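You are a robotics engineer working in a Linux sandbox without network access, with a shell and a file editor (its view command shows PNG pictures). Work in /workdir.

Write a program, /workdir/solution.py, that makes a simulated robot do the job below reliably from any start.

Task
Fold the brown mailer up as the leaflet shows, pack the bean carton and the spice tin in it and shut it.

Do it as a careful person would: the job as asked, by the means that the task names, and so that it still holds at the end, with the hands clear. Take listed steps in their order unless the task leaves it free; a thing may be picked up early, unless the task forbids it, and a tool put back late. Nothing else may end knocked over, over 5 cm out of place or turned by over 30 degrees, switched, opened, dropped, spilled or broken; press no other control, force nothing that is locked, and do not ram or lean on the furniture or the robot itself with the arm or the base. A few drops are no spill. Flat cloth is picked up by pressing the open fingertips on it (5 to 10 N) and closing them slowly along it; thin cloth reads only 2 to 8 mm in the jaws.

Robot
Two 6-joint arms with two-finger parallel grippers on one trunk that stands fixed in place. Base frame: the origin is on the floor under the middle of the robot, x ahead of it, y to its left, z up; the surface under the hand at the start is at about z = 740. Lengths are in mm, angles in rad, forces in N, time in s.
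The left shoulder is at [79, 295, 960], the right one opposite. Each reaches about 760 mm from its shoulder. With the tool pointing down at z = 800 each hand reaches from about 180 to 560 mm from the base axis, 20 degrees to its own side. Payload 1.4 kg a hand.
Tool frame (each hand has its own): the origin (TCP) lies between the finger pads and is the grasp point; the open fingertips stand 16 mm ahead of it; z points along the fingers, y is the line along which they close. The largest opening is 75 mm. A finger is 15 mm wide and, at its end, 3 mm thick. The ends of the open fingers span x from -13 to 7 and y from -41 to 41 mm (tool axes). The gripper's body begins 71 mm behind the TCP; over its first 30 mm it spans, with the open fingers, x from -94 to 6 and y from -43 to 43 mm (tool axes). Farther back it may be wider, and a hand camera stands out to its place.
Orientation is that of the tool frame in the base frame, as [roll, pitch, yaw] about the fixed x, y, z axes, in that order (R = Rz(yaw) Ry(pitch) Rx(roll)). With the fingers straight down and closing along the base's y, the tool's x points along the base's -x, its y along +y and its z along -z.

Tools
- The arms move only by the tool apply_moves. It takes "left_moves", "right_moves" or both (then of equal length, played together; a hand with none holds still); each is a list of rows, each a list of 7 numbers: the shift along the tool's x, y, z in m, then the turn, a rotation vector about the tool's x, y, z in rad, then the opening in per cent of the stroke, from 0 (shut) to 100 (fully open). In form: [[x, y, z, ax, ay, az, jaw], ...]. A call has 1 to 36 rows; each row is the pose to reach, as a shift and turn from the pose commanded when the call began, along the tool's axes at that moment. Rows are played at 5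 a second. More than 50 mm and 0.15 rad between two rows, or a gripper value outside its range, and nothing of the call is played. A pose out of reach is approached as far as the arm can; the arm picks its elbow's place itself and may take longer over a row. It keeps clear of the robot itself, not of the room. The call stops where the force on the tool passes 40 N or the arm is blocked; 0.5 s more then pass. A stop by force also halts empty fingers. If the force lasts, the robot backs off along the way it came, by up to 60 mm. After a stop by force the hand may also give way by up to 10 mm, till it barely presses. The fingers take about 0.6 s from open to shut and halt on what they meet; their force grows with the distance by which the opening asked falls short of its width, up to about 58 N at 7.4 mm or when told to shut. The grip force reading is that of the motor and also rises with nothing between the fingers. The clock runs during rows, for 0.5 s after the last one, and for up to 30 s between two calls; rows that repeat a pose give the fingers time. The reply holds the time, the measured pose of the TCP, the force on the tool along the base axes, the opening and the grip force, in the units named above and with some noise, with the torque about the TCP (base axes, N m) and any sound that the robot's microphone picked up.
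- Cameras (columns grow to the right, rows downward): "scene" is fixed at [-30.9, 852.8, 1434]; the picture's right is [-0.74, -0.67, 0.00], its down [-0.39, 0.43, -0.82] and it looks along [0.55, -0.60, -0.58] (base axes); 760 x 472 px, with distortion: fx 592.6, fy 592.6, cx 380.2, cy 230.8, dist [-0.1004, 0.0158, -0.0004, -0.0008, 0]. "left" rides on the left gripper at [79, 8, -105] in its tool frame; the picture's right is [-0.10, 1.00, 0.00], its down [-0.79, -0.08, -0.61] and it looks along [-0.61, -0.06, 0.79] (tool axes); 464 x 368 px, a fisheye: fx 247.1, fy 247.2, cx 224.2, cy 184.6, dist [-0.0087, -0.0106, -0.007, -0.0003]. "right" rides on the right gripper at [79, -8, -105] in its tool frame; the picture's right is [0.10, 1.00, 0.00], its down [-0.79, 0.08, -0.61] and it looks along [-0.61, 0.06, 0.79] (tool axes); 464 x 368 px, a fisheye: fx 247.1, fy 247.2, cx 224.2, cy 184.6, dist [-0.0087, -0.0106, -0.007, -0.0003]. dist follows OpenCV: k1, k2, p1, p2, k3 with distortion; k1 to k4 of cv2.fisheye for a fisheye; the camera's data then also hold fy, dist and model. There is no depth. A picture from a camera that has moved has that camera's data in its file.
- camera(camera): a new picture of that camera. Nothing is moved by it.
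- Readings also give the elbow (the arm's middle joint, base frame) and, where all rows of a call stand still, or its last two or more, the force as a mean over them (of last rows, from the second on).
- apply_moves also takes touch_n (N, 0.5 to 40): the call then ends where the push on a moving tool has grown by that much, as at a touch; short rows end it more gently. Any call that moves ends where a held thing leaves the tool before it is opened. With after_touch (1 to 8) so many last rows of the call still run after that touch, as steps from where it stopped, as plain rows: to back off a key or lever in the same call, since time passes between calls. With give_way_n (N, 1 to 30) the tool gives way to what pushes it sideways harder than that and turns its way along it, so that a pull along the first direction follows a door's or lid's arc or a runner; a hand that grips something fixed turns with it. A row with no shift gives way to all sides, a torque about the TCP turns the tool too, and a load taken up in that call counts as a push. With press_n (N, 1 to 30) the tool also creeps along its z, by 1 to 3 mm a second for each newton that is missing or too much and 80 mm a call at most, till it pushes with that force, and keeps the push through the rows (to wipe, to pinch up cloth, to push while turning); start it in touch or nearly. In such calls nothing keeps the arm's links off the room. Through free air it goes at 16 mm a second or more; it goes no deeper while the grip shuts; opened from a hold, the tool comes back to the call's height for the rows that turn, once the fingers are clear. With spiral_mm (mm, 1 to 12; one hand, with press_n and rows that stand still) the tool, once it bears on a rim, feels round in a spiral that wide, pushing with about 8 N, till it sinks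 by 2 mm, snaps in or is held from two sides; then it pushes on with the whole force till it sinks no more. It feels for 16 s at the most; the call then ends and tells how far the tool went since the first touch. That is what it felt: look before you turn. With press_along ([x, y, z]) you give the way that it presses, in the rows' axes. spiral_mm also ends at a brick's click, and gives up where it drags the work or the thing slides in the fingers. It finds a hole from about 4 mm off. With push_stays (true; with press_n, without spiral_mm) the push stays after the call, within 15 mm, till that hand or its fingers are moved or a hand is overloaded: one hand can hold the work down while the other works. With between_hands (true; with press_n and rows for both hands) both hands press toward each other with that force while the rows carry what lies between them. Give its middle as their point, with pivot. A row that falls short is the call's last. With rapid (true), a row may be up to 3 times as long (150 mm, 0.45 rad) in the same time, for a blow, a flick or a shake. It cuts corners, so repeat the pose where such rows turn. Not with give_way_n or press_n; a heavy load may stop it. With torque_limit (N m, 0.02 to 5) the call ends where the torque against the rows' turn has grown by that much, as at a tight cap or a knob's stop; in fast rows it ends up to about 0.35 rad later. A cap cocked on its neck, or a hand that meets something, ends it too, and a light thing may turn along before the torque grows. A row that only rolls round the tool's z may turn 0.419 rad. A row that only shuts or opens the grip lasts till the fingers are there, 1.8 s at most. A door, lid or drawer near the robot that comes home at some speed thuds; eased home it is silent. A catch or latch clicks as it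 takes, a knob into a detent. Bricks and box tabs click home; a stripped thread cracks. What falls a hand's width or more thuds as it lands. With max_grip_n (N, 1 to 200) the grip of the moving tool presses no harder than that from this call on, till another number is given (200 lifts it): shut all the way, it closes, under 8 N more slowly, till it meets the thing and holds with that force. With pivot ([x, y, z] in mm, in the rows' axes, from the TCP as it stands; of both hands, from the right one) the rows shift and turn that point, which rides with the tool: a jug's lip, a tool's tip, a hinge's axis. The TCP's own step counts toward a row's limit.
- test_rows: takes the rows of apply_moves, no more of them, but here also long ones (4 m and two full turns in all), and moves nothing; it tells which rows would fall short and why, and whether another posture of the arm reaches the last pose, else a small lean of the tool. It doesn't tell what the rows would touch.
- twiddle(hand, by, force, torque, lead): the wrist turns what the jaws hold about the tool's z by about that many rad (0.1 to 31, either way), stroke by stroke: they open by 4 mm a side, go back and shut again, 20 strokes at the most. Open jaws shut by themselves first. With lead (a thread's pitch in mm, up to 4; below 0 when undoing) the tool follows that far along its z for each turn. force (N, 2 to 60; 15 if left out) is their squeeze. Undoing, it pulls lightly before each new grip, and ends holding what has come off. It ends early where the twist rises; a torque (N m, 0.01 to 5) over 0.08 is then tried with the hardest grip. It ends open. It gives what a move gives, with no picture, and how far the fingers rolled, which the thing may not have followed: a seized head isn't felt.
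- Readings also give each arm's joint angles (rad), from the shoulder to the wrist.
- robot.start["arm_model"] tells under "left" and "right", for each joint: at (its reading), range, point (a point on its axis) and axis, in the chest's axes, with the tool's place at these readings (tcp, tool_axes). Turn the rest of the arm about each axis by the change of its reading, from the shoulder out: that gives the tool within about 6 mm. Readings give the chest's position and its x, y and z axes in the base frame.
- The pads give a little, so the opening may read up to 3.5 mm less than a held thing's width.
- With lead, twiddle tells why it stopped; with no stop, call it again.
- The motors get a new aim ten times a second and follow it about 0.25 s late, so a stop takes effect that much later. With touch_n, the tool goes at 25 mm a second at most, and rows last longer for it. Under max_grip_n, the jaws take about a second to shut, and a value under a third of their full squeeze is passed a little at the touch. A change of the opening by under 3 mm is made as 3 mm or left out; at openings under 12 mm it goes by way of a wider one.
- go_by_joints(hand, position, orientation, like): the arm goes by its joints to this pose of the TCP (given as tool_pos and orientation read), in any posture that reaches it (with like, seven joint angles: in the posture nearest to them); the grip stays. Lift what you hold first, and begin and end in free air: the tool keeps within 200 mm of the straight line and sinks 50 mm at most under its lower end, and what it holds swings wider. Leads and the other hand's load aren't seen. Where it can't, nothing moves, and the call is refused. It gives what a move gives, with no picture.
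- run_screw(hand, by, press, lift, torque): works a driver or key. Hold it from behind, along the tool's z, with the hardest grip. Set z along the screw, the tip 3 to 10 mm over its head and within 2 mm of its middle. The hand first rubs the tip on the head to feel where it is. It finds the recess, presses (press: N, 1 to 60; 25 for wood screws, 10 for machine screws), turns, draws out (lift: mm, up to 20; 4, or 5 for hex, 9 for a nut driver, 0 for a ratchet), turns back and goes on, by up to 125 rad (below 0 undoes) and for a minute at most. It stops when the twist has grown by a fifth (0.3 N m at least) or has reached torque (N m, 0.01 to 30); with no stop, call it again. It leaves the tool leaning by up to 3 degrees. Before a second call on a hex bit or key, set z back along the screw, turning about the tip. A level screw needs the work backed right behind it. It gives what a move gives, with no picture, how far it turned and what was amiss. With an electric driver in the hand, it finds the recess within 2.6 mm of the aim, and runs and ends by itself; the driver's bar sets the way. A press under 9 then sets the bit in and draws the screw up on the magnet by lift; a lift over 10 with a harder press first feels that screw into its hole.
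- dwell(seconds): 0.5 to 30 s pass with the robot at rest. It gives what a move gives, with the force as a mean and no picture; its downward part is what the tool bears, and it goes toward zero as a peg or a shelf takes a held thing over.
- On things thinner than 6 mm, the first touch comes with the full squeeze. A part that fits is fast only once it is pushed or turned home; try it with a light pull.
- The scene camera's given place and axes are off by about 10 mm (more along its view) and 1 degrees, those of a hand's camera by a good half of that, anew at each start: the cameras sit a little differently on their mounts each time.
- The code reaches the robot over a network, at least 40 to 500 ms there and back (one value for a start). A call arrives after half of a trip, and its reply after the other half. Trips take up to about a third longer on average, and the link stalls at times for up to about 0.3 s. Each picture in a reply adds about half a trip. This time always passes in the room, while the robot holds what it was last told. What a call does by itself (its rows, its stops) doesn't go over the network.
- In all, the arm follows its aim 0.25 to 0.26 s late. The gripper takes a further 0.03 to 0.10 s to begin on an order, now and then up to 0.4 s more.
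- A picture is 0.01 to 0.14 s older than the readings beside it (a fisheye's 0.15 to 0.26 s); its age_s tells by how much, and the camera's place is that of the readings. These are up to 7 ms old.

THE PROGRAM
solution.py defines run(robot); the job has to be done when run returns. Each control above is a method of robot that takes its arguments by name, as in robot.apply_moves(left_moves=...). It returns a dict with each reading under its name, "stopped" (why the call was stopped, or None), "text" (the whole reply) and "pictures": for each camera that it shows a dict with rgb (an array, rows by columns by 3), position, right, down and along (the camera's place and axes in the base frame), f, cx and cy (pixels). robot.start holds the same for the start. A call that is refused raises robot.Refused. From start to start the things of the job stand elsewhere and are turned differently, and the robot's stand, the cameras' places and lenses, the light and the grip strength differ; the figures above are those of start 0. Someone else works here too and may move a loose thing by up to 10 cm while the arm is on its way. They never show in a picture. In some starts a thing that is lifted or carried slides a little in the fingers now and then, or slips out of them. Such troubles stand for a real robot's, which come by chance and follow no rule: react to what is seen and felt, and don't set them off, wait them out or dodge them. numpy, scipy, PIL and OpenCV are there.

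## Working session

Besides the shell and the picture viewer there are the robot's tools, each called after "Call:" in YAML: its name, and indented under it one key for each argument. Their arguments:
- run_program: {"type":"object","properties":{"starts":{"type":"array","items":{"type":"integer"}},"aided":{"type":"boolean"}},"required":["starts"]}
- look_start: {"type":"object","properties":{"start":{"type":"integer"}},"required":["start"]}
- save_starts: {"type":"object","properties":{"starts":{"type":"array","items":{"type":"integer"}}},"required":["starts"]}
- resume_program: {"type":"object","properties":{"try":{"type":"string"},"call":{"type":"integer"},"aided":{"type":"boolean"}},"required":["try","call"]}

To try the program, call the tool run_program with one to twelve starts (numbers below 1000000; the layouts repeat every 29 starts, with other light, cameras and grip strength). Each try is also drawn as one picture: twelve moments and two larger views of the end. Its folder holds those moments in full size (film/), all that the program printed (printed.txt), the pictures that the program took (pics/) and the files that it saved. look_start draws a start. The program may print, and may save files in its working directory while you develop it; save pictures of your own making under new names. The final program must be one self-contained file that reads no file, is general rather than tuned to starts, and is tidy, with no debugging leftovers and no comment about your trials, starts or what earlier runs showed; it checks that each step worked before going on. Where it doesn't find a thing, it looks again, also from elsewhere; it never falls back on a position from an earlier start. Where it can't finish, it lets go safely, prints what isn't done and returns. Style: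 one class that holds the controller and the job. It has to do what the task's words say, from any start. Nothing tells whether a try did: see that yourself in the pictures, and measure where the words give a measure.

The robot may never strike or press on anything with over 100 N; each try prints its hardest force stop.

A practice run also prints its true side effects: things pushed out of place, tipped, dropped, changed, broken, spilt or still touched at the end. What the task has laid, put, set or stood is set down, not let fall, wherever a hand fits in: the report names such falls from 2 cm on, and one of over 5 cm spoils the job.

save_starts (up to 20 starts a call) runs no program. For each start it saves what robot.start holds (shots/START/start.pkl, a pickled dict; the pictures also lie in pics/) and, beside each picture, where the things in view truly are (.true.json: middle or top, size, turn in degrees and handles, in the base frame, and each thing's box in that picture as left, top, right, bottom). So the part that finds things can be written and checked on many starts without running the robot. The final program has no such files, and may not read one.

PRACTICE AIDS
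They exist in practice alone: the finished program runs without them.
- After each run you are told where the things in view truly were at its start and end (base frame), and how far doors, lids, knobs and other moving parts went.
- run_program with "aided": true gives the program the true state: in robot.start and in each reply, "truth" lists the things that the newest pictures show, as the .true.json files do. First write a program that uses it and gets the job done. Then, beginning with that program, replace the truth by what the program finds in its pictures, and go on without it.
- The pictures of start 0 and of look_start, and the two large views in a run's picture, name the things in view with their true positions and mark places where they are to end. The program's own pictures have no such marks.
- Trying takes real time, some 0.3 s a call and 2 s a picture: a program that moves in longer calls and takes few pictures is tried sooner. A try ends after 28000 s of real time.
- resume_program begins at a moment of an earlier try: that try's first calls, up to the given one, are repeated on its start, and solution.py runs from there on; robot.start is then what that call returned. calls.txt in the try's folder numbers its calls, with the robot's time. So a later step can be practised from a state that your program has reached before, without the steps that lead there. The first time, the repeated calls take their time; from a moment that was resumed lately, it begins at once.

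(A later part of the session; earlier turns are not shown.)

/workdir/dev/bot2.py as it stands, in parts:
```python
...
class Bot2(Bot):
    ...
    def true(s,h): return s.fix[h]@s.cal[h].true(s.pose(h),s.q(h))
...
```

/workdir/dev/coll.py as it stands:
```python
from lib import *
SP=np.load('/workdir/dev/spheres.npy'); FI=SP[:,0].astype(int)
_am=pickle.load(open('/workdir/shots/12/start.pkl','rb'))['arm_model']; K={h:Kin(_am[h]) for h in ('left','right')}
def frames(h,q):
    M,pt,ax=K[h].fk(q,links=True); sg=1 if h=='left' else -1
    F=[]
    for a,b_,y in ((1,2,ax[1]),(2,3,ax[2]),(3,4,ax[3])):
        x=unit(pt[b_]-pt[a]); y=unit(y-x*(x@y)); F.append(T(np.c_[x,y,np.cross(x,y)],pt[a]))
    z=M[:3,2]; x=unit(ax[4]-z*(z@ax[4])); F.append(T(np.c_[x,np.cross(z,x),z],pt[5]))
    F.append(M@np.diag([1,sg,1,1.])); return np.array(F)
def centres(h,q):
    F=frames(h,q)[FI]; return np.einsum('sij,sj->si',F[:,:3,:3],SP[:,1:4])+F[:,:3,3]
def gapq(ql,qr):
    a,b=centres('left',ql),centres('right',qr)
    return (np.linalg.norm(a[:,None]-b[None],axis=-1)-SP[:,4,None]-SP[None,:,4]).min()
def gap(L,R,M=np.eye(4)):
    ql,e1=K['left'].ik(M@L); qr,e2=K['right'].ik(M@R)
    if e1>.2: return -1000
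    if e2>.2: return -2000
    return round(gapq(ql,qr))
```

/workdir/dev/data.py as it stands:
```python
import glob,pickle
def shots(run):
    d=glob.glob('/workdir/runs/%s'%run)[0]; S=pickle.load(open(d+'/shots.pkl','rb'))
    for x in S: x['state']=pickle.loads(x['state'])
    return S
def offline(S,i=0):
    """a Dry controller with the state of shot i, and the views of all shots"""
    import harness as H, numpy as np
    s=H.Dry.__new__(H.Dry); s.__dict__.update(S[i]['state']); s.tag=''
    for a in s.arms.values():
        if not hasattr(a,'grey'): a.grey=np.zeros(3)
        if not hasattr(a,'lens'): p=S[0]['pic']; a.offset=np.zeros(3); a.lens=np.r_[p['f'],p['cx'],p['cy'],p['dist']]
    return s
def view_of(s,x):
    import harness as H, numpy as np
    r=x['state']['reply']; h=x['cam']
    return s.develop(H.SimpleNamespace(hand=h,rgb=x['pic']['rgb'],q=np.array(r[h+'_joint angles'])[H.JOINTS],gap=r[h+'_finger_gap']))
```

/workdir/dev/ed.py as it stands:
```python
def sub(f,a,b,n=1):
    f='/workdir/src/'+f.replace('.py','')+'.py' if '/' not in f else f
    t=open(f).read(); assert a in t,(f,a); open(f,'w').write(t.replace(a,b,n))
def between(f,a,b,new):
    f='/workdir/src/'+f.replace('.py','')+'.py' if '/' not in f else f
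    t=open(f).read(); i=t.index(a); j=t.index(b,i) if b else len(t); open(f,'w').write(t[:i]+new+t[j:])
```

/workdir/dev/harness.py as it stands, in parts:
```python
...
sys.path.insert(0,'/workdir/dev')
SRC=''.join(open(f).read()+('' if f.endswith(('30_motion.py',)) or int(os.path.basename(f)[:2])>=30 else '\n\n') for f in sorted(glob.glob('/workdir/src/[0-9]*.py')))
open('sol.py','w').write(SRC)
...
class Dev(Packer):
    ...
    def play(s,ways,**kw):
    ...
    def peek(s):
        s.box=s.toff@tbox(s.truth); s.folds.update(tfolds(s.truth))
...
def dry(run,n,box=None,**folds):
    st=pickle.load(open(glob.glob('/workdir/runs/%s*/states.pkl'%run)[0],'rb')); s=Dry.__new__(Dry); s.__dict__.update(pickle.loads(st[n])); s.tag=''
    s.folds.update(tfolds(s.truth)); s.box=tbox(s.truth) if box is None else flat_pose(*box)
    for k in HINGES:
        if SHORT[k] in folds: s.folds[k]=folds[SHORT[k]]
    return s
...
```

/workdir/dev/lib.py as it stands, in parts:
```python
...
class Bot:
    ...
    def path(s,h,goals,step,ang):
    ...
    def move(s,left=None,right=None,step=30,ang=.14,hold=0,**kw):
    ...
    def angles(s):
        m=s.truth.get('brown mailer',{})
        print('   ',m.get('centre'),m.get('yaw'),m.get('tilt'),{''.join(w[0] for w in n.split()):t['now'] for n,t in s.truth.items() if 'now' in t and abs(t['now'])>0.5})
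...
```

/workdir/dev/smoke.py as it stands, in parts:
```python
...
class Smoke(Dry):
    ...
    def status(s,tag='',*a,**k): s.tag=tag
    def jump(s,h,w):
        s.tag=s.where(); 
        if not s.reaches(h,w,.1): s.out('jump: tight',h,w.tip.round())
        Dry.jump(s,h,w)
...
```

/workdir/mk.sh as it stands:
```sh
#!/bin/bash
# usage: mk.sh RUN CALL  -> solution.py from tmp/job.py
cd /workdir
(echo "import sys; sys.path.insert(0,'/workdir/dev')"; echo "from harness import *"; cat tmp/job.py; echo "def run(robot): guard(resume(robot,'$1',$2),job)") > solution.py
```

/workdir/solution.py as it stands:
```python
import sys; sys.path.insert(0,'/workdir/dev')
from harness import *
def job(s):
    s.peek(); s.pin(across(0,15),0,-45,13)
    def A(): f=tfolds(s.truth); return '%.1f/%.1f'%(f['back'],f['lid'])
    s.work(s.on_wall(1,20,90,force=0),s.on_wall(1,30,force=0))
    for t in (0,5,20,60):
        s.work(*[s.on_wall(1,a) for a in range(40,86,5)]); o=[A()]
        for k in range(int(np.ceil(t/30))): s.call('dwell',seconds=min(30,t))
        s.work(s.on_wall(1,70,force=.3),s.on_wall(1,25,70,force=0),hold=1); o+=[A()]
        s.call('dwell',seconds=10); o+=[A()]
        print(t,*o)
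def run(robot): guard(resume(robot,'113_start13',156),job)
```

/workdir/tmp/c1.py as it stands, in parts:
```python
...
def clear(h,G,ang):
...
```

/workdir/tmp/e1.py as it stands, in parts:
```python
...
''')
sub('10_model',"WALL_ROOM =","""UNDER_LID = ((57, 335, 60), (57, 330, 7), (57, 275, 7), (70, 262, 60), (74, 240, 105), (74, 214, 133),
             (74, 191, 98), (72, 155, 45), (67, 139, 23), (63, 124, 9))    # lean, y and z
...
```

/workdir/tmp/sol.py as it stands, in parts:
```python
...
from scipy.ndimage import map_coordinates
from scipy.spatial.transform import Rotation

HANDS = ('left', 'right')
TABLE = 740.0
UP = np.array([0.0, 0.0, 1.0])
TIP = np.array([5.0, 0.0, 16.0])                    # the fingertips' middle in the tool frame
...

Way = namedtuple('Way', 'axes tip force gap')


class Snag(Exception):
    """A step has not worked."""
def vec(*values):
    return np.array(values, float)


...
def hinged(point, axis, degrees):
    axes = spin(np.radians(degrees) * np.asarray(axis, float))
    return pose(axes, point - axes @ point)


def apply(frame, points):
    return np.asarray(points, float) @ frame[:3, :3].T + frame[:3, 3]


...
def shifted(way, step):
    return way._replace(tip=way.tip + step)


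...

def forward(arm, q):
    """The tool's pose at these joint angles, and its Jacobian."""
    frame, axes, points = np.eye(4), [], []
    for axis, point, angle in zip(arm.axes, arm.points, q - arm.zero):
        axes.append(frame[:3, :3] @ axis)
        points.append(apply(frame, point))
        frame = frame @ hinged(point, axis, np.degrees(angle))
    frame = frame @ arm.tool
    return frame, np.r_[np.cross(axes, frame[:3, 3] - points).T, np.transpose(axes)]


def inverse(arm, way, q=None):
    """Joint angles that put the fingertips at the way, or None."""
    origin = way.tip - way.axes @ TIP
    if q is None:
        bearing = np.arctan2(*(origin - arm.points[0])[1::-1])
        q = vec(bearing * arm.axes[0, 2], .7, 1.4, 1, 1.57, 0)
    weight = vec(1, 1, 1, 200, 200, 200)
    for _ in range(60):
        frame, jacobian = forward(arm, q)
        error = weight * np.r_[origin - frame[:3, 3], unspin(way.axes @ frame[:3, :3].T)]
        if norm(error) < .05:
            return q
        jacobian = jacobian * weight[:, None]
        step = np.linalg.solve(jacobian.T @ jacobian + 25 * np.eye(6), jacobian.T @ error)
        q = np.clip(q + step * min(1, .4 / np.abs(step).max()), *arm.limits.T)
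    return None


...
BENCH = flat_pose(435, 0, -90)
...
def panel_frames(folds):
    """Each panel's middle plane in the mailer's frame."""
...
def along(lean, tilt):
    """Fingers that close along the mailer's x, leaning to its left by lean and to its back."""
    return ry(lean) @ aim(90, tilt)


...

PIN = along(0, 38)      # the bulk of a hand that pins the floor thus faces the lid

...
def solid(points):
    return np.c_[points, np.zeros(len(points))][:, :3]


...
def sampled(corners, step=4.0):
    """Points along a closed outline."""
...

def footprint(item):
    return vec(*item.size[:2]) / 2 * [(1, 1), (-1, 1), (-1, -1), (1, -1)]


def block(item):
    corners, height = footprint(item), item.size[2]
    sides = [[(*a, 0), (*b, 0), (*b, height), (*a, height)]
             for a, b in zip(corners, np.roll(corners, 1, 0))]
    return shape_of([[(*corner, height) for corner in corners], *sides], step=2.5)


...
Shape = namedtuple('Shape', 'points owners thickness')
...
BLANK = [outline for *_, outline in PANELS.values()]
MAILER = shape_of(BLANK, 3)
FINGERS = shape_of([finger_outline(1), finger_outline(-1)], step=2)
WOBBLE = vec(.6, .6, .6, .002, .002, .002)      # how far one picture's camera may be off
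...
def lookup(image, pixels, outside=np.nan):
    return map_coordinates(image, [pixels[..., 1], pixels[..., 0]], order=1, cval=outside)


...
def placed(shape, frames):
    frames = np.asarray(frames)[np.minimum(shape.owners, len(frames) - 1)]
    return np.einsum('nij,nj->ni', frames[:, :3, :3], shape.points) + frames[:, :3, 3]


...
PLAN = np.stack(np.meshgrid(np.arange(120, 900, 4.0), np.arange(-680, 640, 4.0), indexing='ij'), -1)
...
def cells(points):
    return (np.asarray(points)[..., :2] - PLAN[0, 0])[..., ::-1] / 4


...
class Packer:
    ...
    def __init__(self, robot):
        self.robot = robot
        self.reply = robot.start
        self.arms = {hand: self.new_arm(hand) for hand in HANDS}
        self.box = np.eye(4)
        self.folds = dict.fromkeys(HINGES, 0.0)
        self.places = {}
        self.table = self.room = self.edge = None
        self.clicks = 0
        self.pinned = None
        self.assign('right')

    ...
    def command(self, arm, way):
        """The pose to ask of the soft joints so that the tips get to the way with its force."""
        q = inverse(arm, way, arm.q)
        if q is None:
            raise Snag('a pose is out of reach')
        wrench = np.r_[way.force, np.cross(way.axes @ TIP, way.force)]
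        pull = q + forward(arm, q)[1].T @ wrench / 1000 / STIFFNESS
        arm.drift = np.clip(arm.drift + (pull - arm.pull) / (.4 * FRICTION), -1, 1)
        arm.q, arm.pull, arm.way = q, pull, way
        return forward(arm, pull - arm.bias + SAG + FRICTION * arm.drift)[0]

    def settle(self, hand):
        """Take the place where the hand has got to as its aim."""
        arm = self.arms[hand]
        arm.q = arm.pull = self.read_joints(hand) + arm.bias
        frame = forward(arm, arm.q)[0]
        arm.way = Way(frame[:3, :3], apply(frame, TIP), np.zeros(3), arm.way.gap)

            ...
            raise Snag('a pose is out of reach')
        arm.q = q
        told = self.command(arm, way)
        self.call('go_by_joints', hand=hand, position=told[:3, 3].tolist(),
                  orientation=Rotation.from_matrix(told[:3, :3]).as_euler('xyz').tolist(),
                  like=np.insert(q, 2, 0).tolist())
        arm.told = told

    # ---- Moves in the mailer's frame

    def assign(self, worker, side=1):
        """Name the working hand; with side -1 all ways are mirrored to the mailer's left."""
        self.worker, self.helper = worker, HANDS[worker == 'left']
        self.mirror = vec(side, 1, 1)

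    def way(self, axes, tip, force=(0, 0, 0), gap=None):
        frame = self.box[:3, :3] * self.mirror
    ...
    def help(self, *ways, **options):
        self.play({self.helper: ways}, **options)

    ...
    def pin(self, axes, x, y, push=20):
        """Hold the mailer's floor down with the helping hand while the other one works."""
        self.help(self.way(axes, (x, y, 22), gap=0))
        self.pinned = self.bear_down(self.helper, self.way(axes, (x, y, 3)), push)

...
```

```bash
cd /workdir; cat > tmp/job.py <<'E'
def job(s):
    s.peek(); s.do(2,5)
E
./mk.sh 107_start13 128
```

```text
(no output)
```

Call:
resume_program:
  try: "107_start13"
  call: 128
  aided: true

```text
start 13: the program ran to its end; ended at 379 s after 119 calls; force stops 0; side effects: none; picture: runs/115_start13/film.png
truly, at the start (base frame, mm): brown mailer middle [454.0, -59.0, 741.0], turned 146.0 degrees; bean carton middle [461.0, 280.0, 751.0], turned 44.0 degrees; brown mailer inside top [451.0, -63.0, 743.0], turned 146.0 degrees; spice tin middle [470.0, -418.0, 749.0], turned -92.0 degrees; brown mailer right inner wall middle [278.0, 58.0, 741.0], turned to 0.0 degrees (shut 90.0, open 0.0); brown mailer right wall top middle [308.0, 38.0, 741.0], turned to 0.0 degrees (shut 90.0, open 0.0); brown mailer right outer wall middle [339.0, 17.0, 741.0], turned to -0.0 degrees (shut 90.0, open 0.0); brown mailer right back ear middle [295.0, -67.0, 741.0], turned to 0.0 degrees (shut 90.0, open 0.0); brown mailer right front ear middle [400.0, 90.0, 741.0], turned to -0.0 degrees (shut 90.0, open 0.0); brown mailer right lid wing middle [250.0, -152.0, 741.0], turned to 0.0 degrees (shut 90.0, open 0.0); brown mailer tuck flap middle [298.0, -292.0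, 741.0], turned to -0.0 degrees (shut 90.0, open 0.0); brown mailer back wall middle [400.0, -139.0, 741.0], turned to -0.0 degrees (shut 90.0, open 0.0); brown mailer front wall middle [507.0, 20.0, 741.0], turned to 0.0 degrees (shut 90.0, open 0.0); brown mailer lid middle [348.0, -217.0, 741.0], turned to -0.0 degrees (shut 90.0, open 0.0); brown mailer left lid wing middle [446.0, -283.0, 741.0], turned to 0.0 degrees (shut 90.0, open 0.0); brown mailer left outer wall middle [568.0, -136.0, 741.0], turned to 0.0 degrees (shut 90.0, open 0.0)
truly, at the end (base frame, mm): brown mailer middle [396.0, -34.0, 742.0], turned 165.0 degrees; bean carton middle [560.0, 378.0, 751.0], turned -47.0 degrees; brown mailer inside top [395.0, -38.0, 743.0], turned 165.0 degrees; spice tin middle [527.0, -436.0, 749.0], turned -121.0 degrees; brown mailer front wall middle [413.0, 29.0, 775.0], turned to 85.2 degrees (shut 90.0, open 0.0); brown mailer right front ear middle [291.0, 65.0, 774.0], turned to -10.0 degrees (shut 90.0, open 0.0); brown mailer right outer wall middle [263.0, 1.0, 742.0], turned to 0.0 degrees (shut 90.0, open 0.0); brown mailer back wall middle [374.0, -120.0, 761.0], turned to 35.6 degrees (shut 90.0, open 0.0); brown mailer left front ear middle [537.0, 1.0, 774.0], turned to -10.0 degrees (shut 90.0, open 0.0); brown mailer right wall top middle [227.0, 11.0, 741.0], turned to -1.4 degrees (shut 90.0, open 0.0); brown mailer right back ear middle [251.0, -86.0, 761.0], turned to 1.1 degrees (shut 90.0, open 0.0); brown mailer lid middle [358.0, -178.0, 832.0], turned to 21.7 degrees (shut 90.0, open 0.0); brown mailer right lid wing middle [245.0, -148.0, 832.0], turned to -0.0 degrees (shut 90.0, open 0.0); brown mailer left outer wall middle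 [529.0, -69.0, 742.0], turned to 0.0 degrees (shut 90.0, open 0.0); brown mailer right inner wall middle [192.0, 20.0, 740.0], turned to -1.4 degrees (shut 90.0, open 0.0); brown mailer left back ear middle [497.0, -151.0, 761.0], turned to 0.2 degrees (shut 90.0, open 0.0)
truly, parts that move: brown mailer right inner wall turns from 90 (shut) to 0 (open) degrees: 0 at the start, -1.5 to 0 on the way, -1.4 at the end; brown mailer right wall top turns from 90 (shut) to 0 (open) degrees: 0 at the start, -6.7 to 0.6 on the way, -1.4 at the end; brown mailer right outer wall turns from 90 (shut) to 0 (open) degrees: -0 at the start, -5.7 to 3.4 on the way, 0 at the end; brown mailer right back ear turns from 90 (shut) to 0 (open) degrees: 0 at the start, -0.2 to 2 on the way, 1.1 at the end; brown mailer right front ear turns from 90 (shut) to 0 (open) degrees: -0 at the start, -26.7 to 0.1 on the way, -10 at the end; brown mailer right lid wing turns from 90 (shut) to 0 (open) degrees: 0 at the start, 0 to 0 on the way, -0 at the end; brown mailer tuck flap turns from 90 (shut) to 0 (open) degrees: -0 at the start, -0 to 1.5 on the way, 1.1 at the end; brown mailer back wall turns from 90 (shut) to 0 (open) degrees: -0 at the start, -0.4 to 85.5 on the way, 35.6 at the end
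CRASH Refused('it found no way there; nothing moved') [('do', 103), ('fold_front_wall', 1391), ('glance', 874), ('jump', 80), ('jump', 705), ('call', 30), ('call', 599), ('call', 67), ('_answer', 53)]
[247] end | 396 -34 742 165 innerR=-1 topR=-1 bearR=1 fearR=-10 tuck=1 back=36 front=85 lid=22 wingL=1 fearL=-10
0:0 1:57 2:128 2:128 3:176 4:212
```

```bash
cd /workdir; cut -c1-190 runs/115*/trace.txt
```

```text
== 2 start the long walls [128]
[131] pin:756 l(5 32 21.2) F(3 -1 1) | 
   land left 1.9 [-0.  3. 10.]
[137] pin:757 l(4 33 0.3) F(0 -2 15) | 397 -43 741 178 
[138] pin:757 l(4 33 -0.4) F(2 -3 19) | 
[139] pry:1014 r(5 321 21.9) F(-0 -0 2) | 
   land right -0.1 [-2.  0. 12.]
[145] pry:1016 r(3 313 1.9) F(-2 1 -0) | 
[146] pry:1018 r(3 311 -0.6) F(-0 8 12) | 
[147] pry:1027 r(-1 236 145.5) F(1 -0 -0) | lid=6
[148] pry:1029 r(3 321 157.6) F(-3 0 -0) | 
[151] track | 
[152] unpin:766 l(4 36 27.9) F(0 1 -1) | 
[153] pin:756 l(0 -76 21.7) F(-2 1 -2) | 
   land left 2.0 [-0.  3. 10.]
[159] pin:757 l(3 -77 0.4) F(-1 -1 16) | 397 -44 742 178 
[160] pin:757 l(3 -77 0.4) F(0 -1 15) | 
[162] bend_front:1077 r(4 124 8.2) F(-0 1 1) | 396 -44 745 178 tilt 3 outerR=1 back=6 front=3 lid=43
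[163] bend_front:1079 r(4 111 45.7) F(-2 2 -3) | 397 -42 757 178 tilt 14 front=14 lid=34
[164] bend_front:1079 r(3 93 87.0) F(1 3 -4) | 397 -37 770 178 tilt 28 front=27 lid=24
[165] bend_front:1079 r(3 68 122.0) F(0 2 -4) | 397 -28 783 178 tilt 41 outerR=-4 back=8 front=40
[166] bend_front:1079 r(2 44 143.0) F(1 3 -4) | 397 -20 791 178 tilt 51 outerR=-6 front=50
[167] bend_front:1080 r(3 117 13.7) F(1 -1 1) | 403 -40 762 -180 tilt 20 outerR=3 back=1 front=20 lid=27 outerL=2
[168] unpin:766 l(1 -74 43.9) F(0 -0 -2) | 403 -40 762 -180 tilt 19 outerR=1
[169] pin:756 l(-0 32 21.3) F(3 -3 2) | 405 -58 755 180 tilt 13 back=5 lid=38
   land left -4.1 [-0.  2. 10.]
[172] pin:757 l(3 29 -3.8) F(0 -2 10) | 404 -57 742 179 back=24 lid=35
[173] pin:757 l(5 27 -6.2) F(-1 -1 16) | 404 -56 741 179 
[174] start_walls:1360 r(-1 80 59.0) F(-0 5 -2) | 404 -57 741 179 back=86 lid=18
[175] start_walls:1363 r(2 141 25.6) F(0 0 1) | back=37 lid=21
[176] unpin:766 l(-0 34 27.3) F(-0 1 -2) | 404 -56 741 179 
== 3 raise the back wall [176]
[177] pin:756 l(1 -40 19.3) F(-3 2 -2) | 
   land left 1.8 [-2.  5. 11.]
[186] pin:757 l(5 -41 0.6) F(-1 -1 17) | 404 -57 742 179 
[187] pin:757 l(4 -41 1.2) F(-0 -1 15) | 
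[188] crease_wall:1056 r(5 117 15.1) F(0 2 2) | 
[189] crease_wall:1058 r(1 103 43.6) F(-1 2 -4) | 404 -57 746 179 tilt 4 back=49
[190] crease_wall:1058 r(-2 83 56.6) F(0 3 -2) | 404 -55 756 179 tilt 13 back=58
[191] crease_wall:1058 r(-2 58 57.1) F(1 3 0) | 405 -49 771 179 tilt 29 topR=-2 outerR=2 back=43 front=28
[192] crease_wall:1058 r(6 36 43.1) F(2 6 2) | 405 -45 777 179 tilt 35 topR=-5 front=35
     ! r body-lid -1@[11 44 58.] r cam-lid -9@[11 44 58.] r mot-lid -30@[11 44 58.] r cam-tuck 2@[11 44 58.] r mot-tuck -30@[11 44 58.] r wrist-tuck -24@[11 44 58.] r cam-wingR -3@[11 44 58.
[193] crease_wall:1064 r(7 31 39.5) F(3 7 3) | 405 -44 779 179 tilt 37 outerR=0 front=37 lid=22
     ! r mot-lid -10@[11 27 50.] r mot-tuck -19@[11 27 50.] r wrist-tuck -9@[11 27 50.]
[194] crease_wall:1064 r(7 28 31.6) F(1 8 4) | 405 -43 780 179 tilt 38 back=46
     ! r mot-lid -9@[11 23 45.] r mot-tuck -16@[11 23 45.] r wrist-tuck -11@[11 23 45.]
[195] crease_wall:1067 r(3 107 52.5) F(-1 -1 -2) | 405 -57 750 179 tilt 8 outerR=2 back=41 front=23
     ! r mot-tuck -31@[11 30 50.] r wrist-tuck -29@[11 30 50.] r cam-lid -18@[11 49 58.] r cam-tuck -0@[11 49 58.] r cam-wingR -17@[11 49 58.] r body-tuck -1@[11 70 59.]
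[196] crease_wall:1056 r(1 95 48.6) F(2 3 2) | 405 -58 743 179 tilt 1 back=69
[197] crease_wall:1058 r(-0 76 56.6) F(-0 3 -2) | 405 -54 760 179 tilt 17 topR=-2 back=58
[198] crease_wall:1058 r(1 59 57.5) F(1 3 -0) | 405 -49 771 179 tilt 28 bearR=2 back=43 front=28
[199] crease_wall:1058 r(3 47 51.3) F(2 6 2) | 405 -48 774 179 tilt 32 topR=-4 front=31
     ! r mot-lid -31@[11 49 59.] r cam-tuck -2@[11 49 59.] r wrist-tuck -28@[11 45 59.] r cam-wingR -12@[11 49 59.]
[200] crease_wall:1058 r(6 33 43.4) F(2 6 2) | 405 -45 778 179 tilt 36 topR=-6 front=36
     ! r cam-lid 3@[11 35 55.] r mot-lid -21@[11 35 55.] r wrist-tuck -19@[11 35 55.]
[201] crease_wall:1064 r(8 30 37.2) F(3 7 2) | 405 -44 779 179 tilt 38 outerR=0
     ! r mot-lid -11@[11 26 48.]
[202] crease_wall:1064 r(8 27 30.0) F(3 10 3) | 405 -44 780 179 tilt 38 back=47 front=38
     ! r mot-lid -13@[11 21 44.] r mot-tuck -20@[11 21 44.] r wrist-tuck -18@[11 18 40.]
[203] crease_wall:1067 r(5 109 53.4) F(-2 1 -2) | 405 -57 750 179 tilt 8 back=41 front=23
     ! r wrist-tuck -31@[11 27 49.] r cam-tuck 1@[11 46 58.]
[204] fold_back_wall:1371 r(2 197 131.0) F(-1 -1 -0) | 405 -58 742 179 topR=-2 back=39
[205] unpin:766 l(3 -40 32.6) F(0 -1 0) | 405 -58 741 179 
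[206] fold_back_wall:1373 l(2 -171 68.8) F(-3 -0 -0) | 
[212] track | 391 -44 778 167 tilt 36 outerR=-2 back=36
== 4 raise the front wall [212]
[214] fold_front_wall:1380 r(52 4 39.4) F(0 1 2) | 391 -43 777 167 tilt 35 outerL=0
     ! r near-robot 134@[ 30 163 280.]
[215] pin:756 r(53 23 20.8) F(-1 -3 -2) | 393 -39 770 166 tilt 28 
   land right -3.0 [-1. -0. 12.]
[219] pin:757 r(53 20 1.2) F(1 1 14) | 395 -31 741 167 outerR=0
[220] pin:757 r(53 20 1.6) F(0 -1 15) | 
   land left 1.3 [-2.  4.  7.]
[226] crease_wall:1056 l(33 -122 8.9) F(-2 -3 -2) | 
[227] crease_wall:1058 l(33 -108 34.8) F(-2 -3 -5) | 395 -31 743 167 tilt 1 front=45
[228] crease_wall:1058 l(31 -91 47.7) F(1 -4 -4) | 396 -33 744 166 tilt 2 front=68
[229] crease_wall:1058 l(28 -60 56.3) F(-1 -3 -3) | 396 -33 742 165 front=105
[230] crease_wall:1058 l(30 -33 46.9) F(1 -4 1) | 396 -33 741 165 front=132
[231] crease_wall:1064 l(31 -27 42.3) F(3 -6 4) | fearR=-7 front=139 fearL=-7
[232] crease_wall:1064 l(31 -23 37.5) F(4 -9 9) | fearR=-19 front=144 fearL=-19
[233] crease_wall:1067 l(28 -111 58.8) F(3 1 1) | 396 -34 741 165 fearR=-6 front=80 fearL=-6
[234] crease_wall:1056 l(31 -95 49.7) F(0 0 2) | 
[235] crease_wall:1058 l(29 -74 58.2) F(-1 -1 -2) | front=92
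[236] crease_wall:1058 l(29 -57 59.9) F(-0 -1 -1) | front=107
[237] crease_wall:1058 l(29 -42 56.1) F(3 -2 2) | front=121
[238] crease_wall:1058 l(29 -29 47.5) F(3 -3 2) | front=135
[239] crease_wall:1064 l(30 -24 42.3) F(3 -4 5) | fearR=-12 front=140 fearL=-12
[240] crease_wall:1064 l(30 -20 39.0) F(2 -7 8) | fearR=-21 front=144 fearL=-21
[241] crease_wall:1064 l(31 -19 37.1) F(3 -7 9) | fearR=-27 front=146 fearL=-27
[242] crease_wall:1067 l(27 -109 57.9) F(3 1 2) | fearR=-10 front=85 fearL=-10
[243] unpin:766 r(51 20 22.3) F(-0 -0 -2) | 396 -34 742 165 
[244] fold_front_wall:1387 l(24 -168 92.2) F(-0 0 -2) | 
[246] fold_front_wall:1389 r(23 -73 119.5) F(2 3 -0) | 
[247] end | 396 -34 742 165 innerR=-1 topR=-1 bearR=1 fearR=-10 tuck=1 back=36 front=85 lid=22 wingL=1 fearL=-10
```

View /workdir/runs/115_start13/film.png

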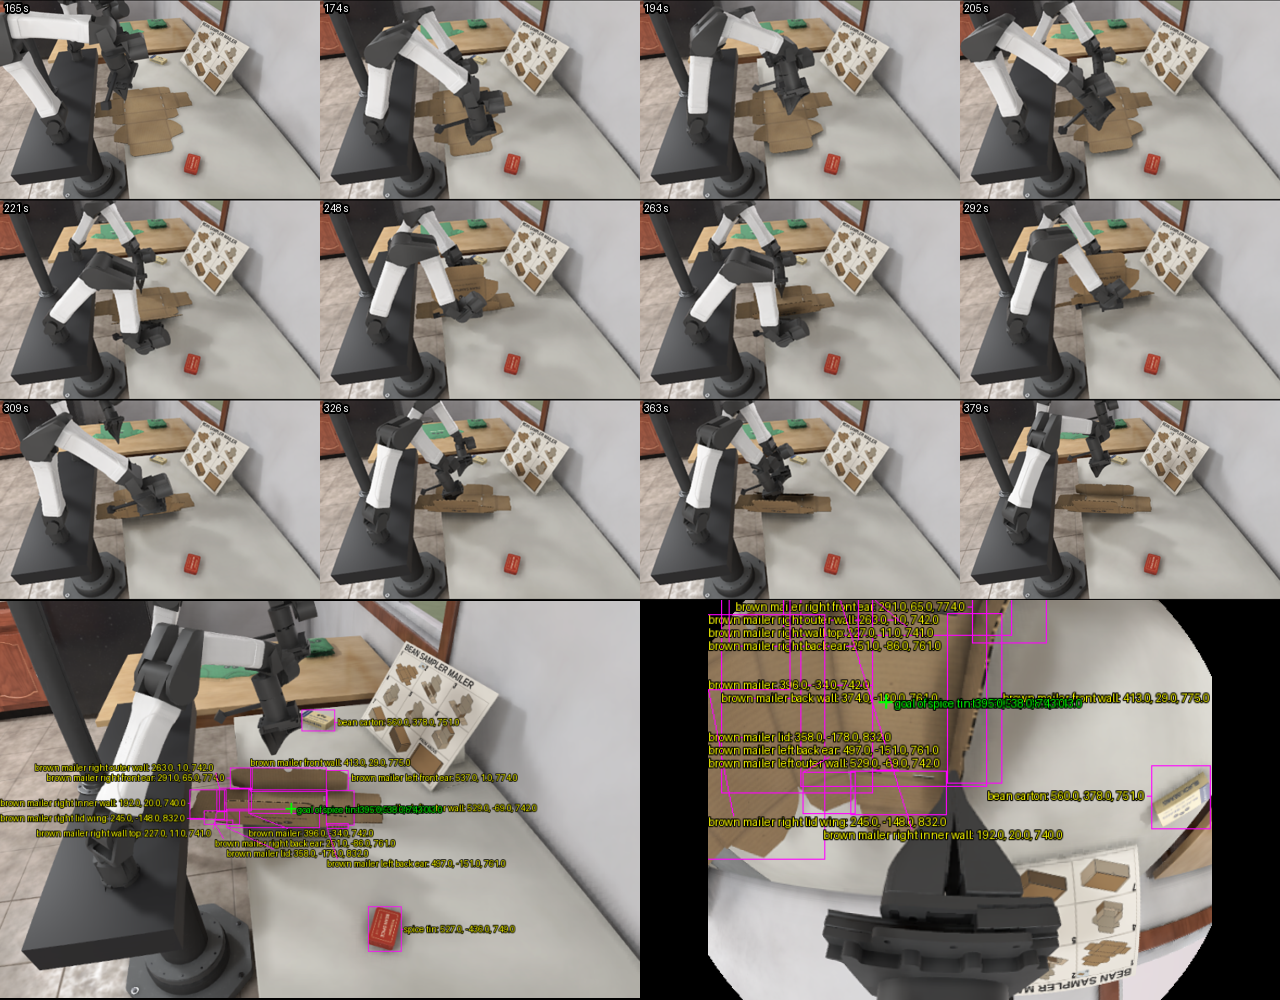

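```bash
cd /workdir/tmp; cat > sp.py <<'E'
import sys; sys.path.insert(0,'/workdir/dev')
from harness import *
import coll
np.set_printoptions(precision=1,suppress=True)
print(coll.SP)
s=dry('107_start13',153); a=s.arms['left']
print(a.points,a.axes,a.zero,np.degrees(a.limits),a.tool,a.mount)
print(s.arms['right'].mount)
E
python3 sp.py; cat ../runs/115*/calls.txt | head -0; python3 - <<'E'
import json
print(json.load(open('/workdir/shots/4/'+[f for f in __import__('os').listdir('/workdir/shots/4') if f.endswith('scene.true.json')][0])) if 0 else __import__('os').listdir('/workdir/shots/4'))
E
```

```text
[[   0.   130.     0.     0.    50. ]
 [   0.   197.8   -3.    -0.2   53.1]
 [   0.   263.6   11.8    9.7   67. ]
 [   1.    30.     0.    50.    42. ]
 [   1.    70.7   -2.3   38.9   37.9]
 [   1.    88.3   -7.6   19.4   48.3]
 [   1.   159.5    2.    16.4   32.8]
 [   1.   214.1    1.9   10.8   43.8]
 [   1.   239.6   -9.3   14.1   35.9]
 [   2.    11.3   -8.    -0.    43.2]
 [   2.    12.3    4.3   -4.8   45.2]
 [   2.    78.4   -0.5   33.7   32.2]
 [   2.   102.7    0.6   23.5   32. ]
 [   3.    95.7   37.4  -29.9   -5.2]
 [   3.    10.7    9.9  -22.9   20.8]
 [   3.    -0.7    7.3  -49.3   25. ]
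 [   3.    -5.1    2.1  -20.8   28.7]
 [   3.    -4.2    1.1    0.    10. ]
 [   4.   -90.3  -35.   -78.2    9.8]
 [   4.   -46.9  -48.9  -83.7    1.6]
 [   4.     3.   -43.6  -77.9    2. ]
 [   4.   -95.    30.3  -68.5    7.4]
 [   4.   -44.2   27.4  -75.8    3.8]
 [   4.     3.3   36.1  -78.4    5.2]
 [   4.    27.7  -12.1 -124.3   -4.3]
 [   4.    65.3   -4.3 -117.5    2.7]
 [   4.    89.9    8.2 -121.7   14.3]
 [   4.   -50.2   -7.   -27.     2.7]
 [   4.     3.8    0.1  -43.5    5. ]
 [   4.   -15.7    9.9  -18.7    4.7]
 [   4.   -20.7  -12.6    5.1    4.3]
 [   4.    14.7   -7.3    4.     4.8]]
[[  59.7  300.1  919.1]
 [  74.   286.1  960. ]
 [ 131.8  229.6 1211.3]
 [ 311.2   54.3 1238.9]
 [ 339.8   26.3 1165.2]
 [ 312.    54.  1129.6]] [[ 0.   0.  -1. ]
 [ 0.7  0.7  0. ]
 [ 0.7  0.7  0. ]
 [ 0.7  0.7  0. ]
 [ 0.7 -0.7  0. ]
 [-0.  -0.   1. ]] [0.8 0.3 1.4 1.4 1.6 0.8] [[-148.  173.]
 [ -88.  118.]
 [   2.  175.]
 [ -88.   88.]
 [   2.  178.]
 [-118.  118.]] [[ -1.    0.    0.  269.4]
 [  0.    1.    0.   54.4]
 [ -0.    0.   -1.  998.2]
 [  0.    0.    0.    1. ]] [[  -0.1   -0.8   -0.6   76. ]
 [   1.    -0.1   -0.1   12.5]
 [  -0.    -0.6    0.8 -103.8]
 [   0.     0.     0.     1. ]]
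[[   0.1   -0.8   -0.6   82.3]
 [   1.     0.1    0.1   -9.1]
 [  -0.    -0.6    0.8 -111.8]
 [   0.     0.     0.     1. ]]
['start.pkl', 'pics']
```

```bash
cd /workdir/tmp; cat > e.py <<'E'
import sys; sys.path.insert(0,'/workdir/dev')
from ed import *
sub('00_head',"from scipy.spatial.transform","from scipy.sparse.csgraph import shortest_path\nfrom scipy.spatial import KDTree\nfrom scipy.spatial.distance import cdist\nfrom scipy.spatial.transform")
sub('00_head',"\nWay = namedtuple","""LEVERS = np.array([400, 350, 300, 200, 170, 110.0])  # how far a rad of each joint moves the hand
LINK_BALLS = np.array([(1.5, 50), (1.75, 53), (2, 66), (2.25, 58), (2.5, 50), (2.75, 52), (3, 47),
                       (4, 52), (5, 35)])           # place along the chain of joints, radius
HAND_BALLS = np.array([(-44, 0, -130, 32), (-68, 18, -86, 33), (-20, 18, -86, 33), (45, 0, -120, 16),
                       (84, 0, -120, 20), (-24, 10, -42, 28), (-6, 4, -10, 15), (3, 1, 10, 6.0)])

Way = namedtuple""")
between('00_head',"def forward(","def inverse(",'''def chain(arm, q):
    """The tool's pose at these joint angles, and the joints' axes and places."""
    frame, axes, points = np.eye(4), [], []
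    for axis, point, angle in zip(arm.axes, arm.points, q - arm.zero):
        axes.append(frame[:3, :3] @ axis)
        points.append(apply(frame, point))
        frame = frame @ hinged(point, axis, np.degrees(angle))
    return frame @ arm.tool, np.array(axes), np.array(points)


def forward(arm, q):
    return chain(arm, q)[0]


def jacobian(frame, axes, points):
    return np.r_[np.cross(axes, frame[:3, 3] - points).T, axes.T]


def way_at(arm, q):
    frame = forward(arm, q)
    return Way(frame[:3, :3], apply(frame, TIP) + arm.shift, np.zeros(3), None)


def balls(arm, q, gap):
    """Middles and radii of balls that cover the arm, from the shoulder out to the fingertips."""
    frame, _, points = chain(arm, q)
    links = np.transpose([np.interp(LINK_BALLS[:, 0], range(6), along) for along in points.T])
    half = HAND_BALLS + np.outer(HAND_BALLS[:, 2] > -50, (0, gap / 2, 0, 0))
    hand = np.r_[half, half * (1, -1, 1, 1)]
    return np.r_[links, apply(frame, hand[:, :3])] + arm.shift, np.r_[LINK_BALLS[:, 1], hand[:, 3]]


''')
sub('00_head',"""        frame, jacobian = forward(arm, q)
""","""        frame, axes, points = chain(arm, q)
""")
sub('00_head',"""        jacobian = jacobian * weight[:, None]
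        step = np.linalg.solve(jacobian.T @ jacobian + 25 * np.eye(6), jacobian.T @ error)""","""        slopes = jacobian(frame, axes, points) * weight[:, None]
        step = np.linalg.solve(slopes.T @ slopes + 25 * np.eye(6), slopes.T @ error)""")
import re,glob
for f in glob.glob('/workdir/src/*.py')+['/workdir/dev/harness.py','/workdir/dev/smoke.py']:
    t=open(f).read()
    t=t.replace('forward(arm, q)[1].T','jacobian(*chain(arm, q)).T')
    t2=re.sub(r'(forward\((?:[^()]|\([^()]*\))*\))\[0\]',r'\1',t)
    open(f,'w').write(t2)
between('30_motion',"    def jump(","    # ---- Moves in the mailer",'''    def clearance(self, hand, load):
        """A function that tells how near the arm comes to anything at given joint angles."""
        arm, other = self.arms[hand], self.arms[HANDS[hand == 'left']]
        others, sizes = balls(other, other.q, other.way.gap)
        things = KDTree(self.surfaces())

        def at(q):
            middles, radii = balls(arm, q, arm.way.gap)
            radii[-1] += load
            gaps = np.minimum(things.query(middles)[0], (cdist(middles, others) - sizes).min(1))
            x, y, z = middles[6:].T
            near = [z - TABLE, np.hypot(np.maximum(x - 157, 0), np.maximum(z - 1000, 0)),
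                    lookup(self.room, cells(middles[6:]), 99) + np.maximum(z - TABLE - 300, 30)]
            gaps[6:] = np.min([gaps[6:], *near], 0)
            return (gaps - radii).min()

        return at

    def find_path(self, hand, way, load):
        """Joint angles that lead to the way, the shortest of the paths that keep best clear."""
        arm, clearance = self.arms[hand], self.clearance(hand, load)
        nodes = [arm.q, inverse(arm, shifted(way, -arm.shift))]
        if nodes[1] is None:
            raise Snag('a pose is out of reach')
        lengths, tried = vec(0, 1, 1, 0).reshape(2, 2), {}
        while True:
            lengths = cdist(nodes * LEVERS, nodes * LEVERS) + 1
            for edge, cost in tried.items():
                lengths[edge] = lengths[edge[::-1]] = lengths[edge] + cost
            before = shortest_path(lengths, indices=1, return_predecessors=True)[1]
            edges = [(0, before[0])]
            while edges[-1][1] != 1:
                edges.append((edges[-1][1], before[edges[-1][1]]))
            fresh = [edge for edge in edges if edge not in tried]
            for a, b in fresh:
                steps = np.linspace(nodes[a], nodes[b], 2 + int(lengths[a, b] / 20))
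                cramps = [max(0, 22 - clearance(q)) ** 2 for q in steps]
                tried[a, b] = tried[b, a] = np.mean(cramps) * lengths[a, b] / 8
            if len(nodes) == 2 and tried[0, 1] > 30:
                nodes += self.detours(arm, nodes)
            elif not fresh:
                return np.concatenate([
                    np.linspace(nodes[a], nodes[b], 2 + int(norm((nodes[a] - nodes[b]) * LEVERS) / 32))[1:]
                    for a, b in edges])

    def detours(self, arm, ends):
        """Joint angles with the hand drawn back, up or to its own side from both ends of a move."""
        nodes, side = [], vec(0, np.sign(arm.points[0, 1]), 0)
        for q in (*ends, np.mean(ends, 0)):
            way = way_at(arm, q)
            nodes += [inverse(arm, shifted(way, up * UP - back * way.axes[:, 2] + out * side), q)
                      for back, up, out in DETOURS]
            nodes += [np.clip(q - rise * vec(0, .3, .3, -.3, 0, 0), *arm.limits.T) for rise in (1, 2)]
        return [q for q in nodes if q is not None]

    def jump(self, hand, way, load=0):
        """Go to a way through free air, with a load that reaches this far round the fingertips."""
        arm = self.arms[hand]
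        gap = arm.way.gap if way.gap is None else min(way.gap, arm.way.gap)
        path = [way_at(arm, q)._replace(gap=gap) for q in self.find_path(hand, way, load)]
        self.play({hand: path + [way]}, step=45)

''')
sub('30_motion',"        lengths, tried = vec(0, 1, 1, 0).reshape(2, 2), {}\n","        tried = {}\n")
sub('00_head',"\nWay = namedtuple","""DETOURS = ((0, 40, 0), (0, 110, 0), (0, 200, 0), (50, 0, 0), (120, 0, 0), (120, 80, 0), (0, 0, 70),
           (0, 60, 150), (0, 160, 150))             # back along the fingers, up, outward

Way = namedtuple""")
sub('30_motion',"""        frame = forward(arm, arm.q)
        arm.way = Way(frame[:3, :3], apply(frame, TIP), np.zeros(3), arm.way.gap)""","""        arm.way = shifted(way_at(arm, arm.q), -arm.shift)._replace(gap=arm.way.gap)""")
sub('30_motion',"""        self.table = self.room = self.edge = None""","""        self.table, self.room, self.edge = None, np.full(PLAN.shape[:2], 99.0), None""")
sub('30_motion',"self.box = np.eye(4)","self.box = BENCH")
sub('30_motion',"""        self.help(self.way(axes, (x, y, 22), gap=0))
""","""        self.jump(self.helper, self.way(axes, (x, y, 50), gap=0))
""")
sub('30_motion',"""    def clearance(self, hand, load):""",'''    def surfaces(self):
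        """Points all over the mailer and the items, as they are known to stand."""
        points = [apply(self.box, placed(FACES, list(panel_frames(self.folds).values())))]
        return np.concatenate(points + [apply(place, block(item).points)
                                        for item, place in self.places.items() if place is not None])

    def clearance(self, hand, load):''')
sub('20_sight',"def footprint(",'''def filled(outlines, step):
    """Points along the outlines and all over their faces, and the face that owns each."""
    faces = []
    for outline in outlines:
        grid = product(*map(np.arange, outline.min(0) + step / 2, outline.max(0), (step, step)))
        inner = [point for point in grid if cv2.pointPolygonTest(np.float32(outline), point, False) > 0]
        faces.append(np.r_[sampled(outline, step), solid(np.reshape(inner, (-1, 2)))])
    return Shape(np.concatenate(faces), np.repeat(np.arange(len(faces)), list(map(len, faces))), 0)


def footprint(''')
sub('20_sight',"FINGERS = shape_of","FACES = filled(BLANK, 13)\nFINGERS = shape_of")
sub('10_model',"PIN = along(0, 38) ","PIN = along(0, 40) ")
E
python3 e.py; grep -n "forward(" ../src/*.py ../dev/harness.py ../dev/smoke.py | cut -c1-150; grep -n "jump(" ../src/*.py | cut -c1-170
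```

```text
../src/00_head.py:142:def forward(arm, q):
../src/00_head.py:151:    frame = forward(arm, q)
../src/20_sight.py:287:    offset = offset + (forward(arm, HOME + arm.bias) - forward(arm, HOME + arm.bias + bias))[:3, 3]
../src/20_sight.py:294:    return pose(origin=arm.offset) @ forward(arm, q + arm.bias) @ arm.mount
../src/30_motion.py:49:        return pose(origin=arm.shift) @ forward(arm, self.read_joints(hand) + arm.bias)
../src/30_motion.py:76:        return forward(arm, pull - arm.bias + SAG + FRICTION * arm.drift)
../dev/harness.py:62:            qs[h]=q; G=inv(M)@pose(origin=sh)@forward(s.arms[h],q)
../dev/harness.py:120:    def tool_pose(s,h): a=s.arms[h]; return pose(origin=a.shift)@forward(a,a.q)
../dev/harness.py:136:    a={SHORT[k]:v for k,v in s.folds.items()}; a.update(ang); G=inv(s.box)@forward(s.arms[h],q); C=coll.centres(h,q)
../src/30_motion.py:209:    def jump(self, hand, way, load=0):
../src/30_motion.py:262:        self.jump(self.helper, self.way(axes, (x, y, 50), gap=0))
../src/40_look.py:50:            self.jump(hand, Way(aim(side * azimuth, tilt), vec(x, side * y, z), np.zeros(3), None))
../src/40_look.py:56:        self.jump(hand, Way(aim(0, 0), vec(310, 330 if hand == 'left' else -330, 940), np.zeros(3), None))
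../src/40_look.py:108:        self.jump(self.worker, self.vantage(self.worker, apply(self.box, target * self.mirror),
../src/40_look.py:117:            self.jump(hand, self.vantage(hand, middle, vec(max(-150, 270 - middle[0]), side * 270, TABLE + 320 - middle[2])))
../src/50_job.py:9:            self.jump(hand, Way(axes, track[0] + 60 * UP, np.zeros(3), None))
../src/60_close.py:39:            self.jump(hand, above)
../src/60_close.py:119:        self.jump(self.helper, clear)
../src/60_close.py:142:            self.jump(hand, ways[0])
../src/70_steps.py:26:        self.jump(self.worker, self.way(across(0), (0, 320, 70)))
../src/70_steps.py:27:        self.jump(self.helper, self.way(PIN, (0, 0, 70)))
../src/70_steps.py:58:        self.jump(self.worker, self.way(across(-55, 15), (28, -180, 50)))
../src/70_steps.py:67:        self.jump(self.worker, self.way(across(0, 15), (10, -320, 200)))
../src/70_steps.py:71:        self.jump(self.worker, self.way(across(0, 15), (10, -320, 200)))
../src/70_steps.py:81:        self.jump(self.worker, self.way(along(45, 10), (230, 0, 120)))
../src/70_steps.py:82:        self.jump(self.helper, self.way(axes, (-150, -40, 140)))
../src/70_steps.py:118:                self.jump('right', self.way(across(0, 15), (60, -70, 140)))
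../src/70_steps.py:131:        self.jump(item.hand, self.way(axes, (side * 200, -50, 140)))
../src/70_steps.py:140:        self.jump(self.worker, self.way(rx(105) @ in_plane(45), (230, 40, 200)))
../src/70_steps.py:165:        self.jump('right', self.way(rx(102) @ in_plane(45), (100, 30, 240)))
```

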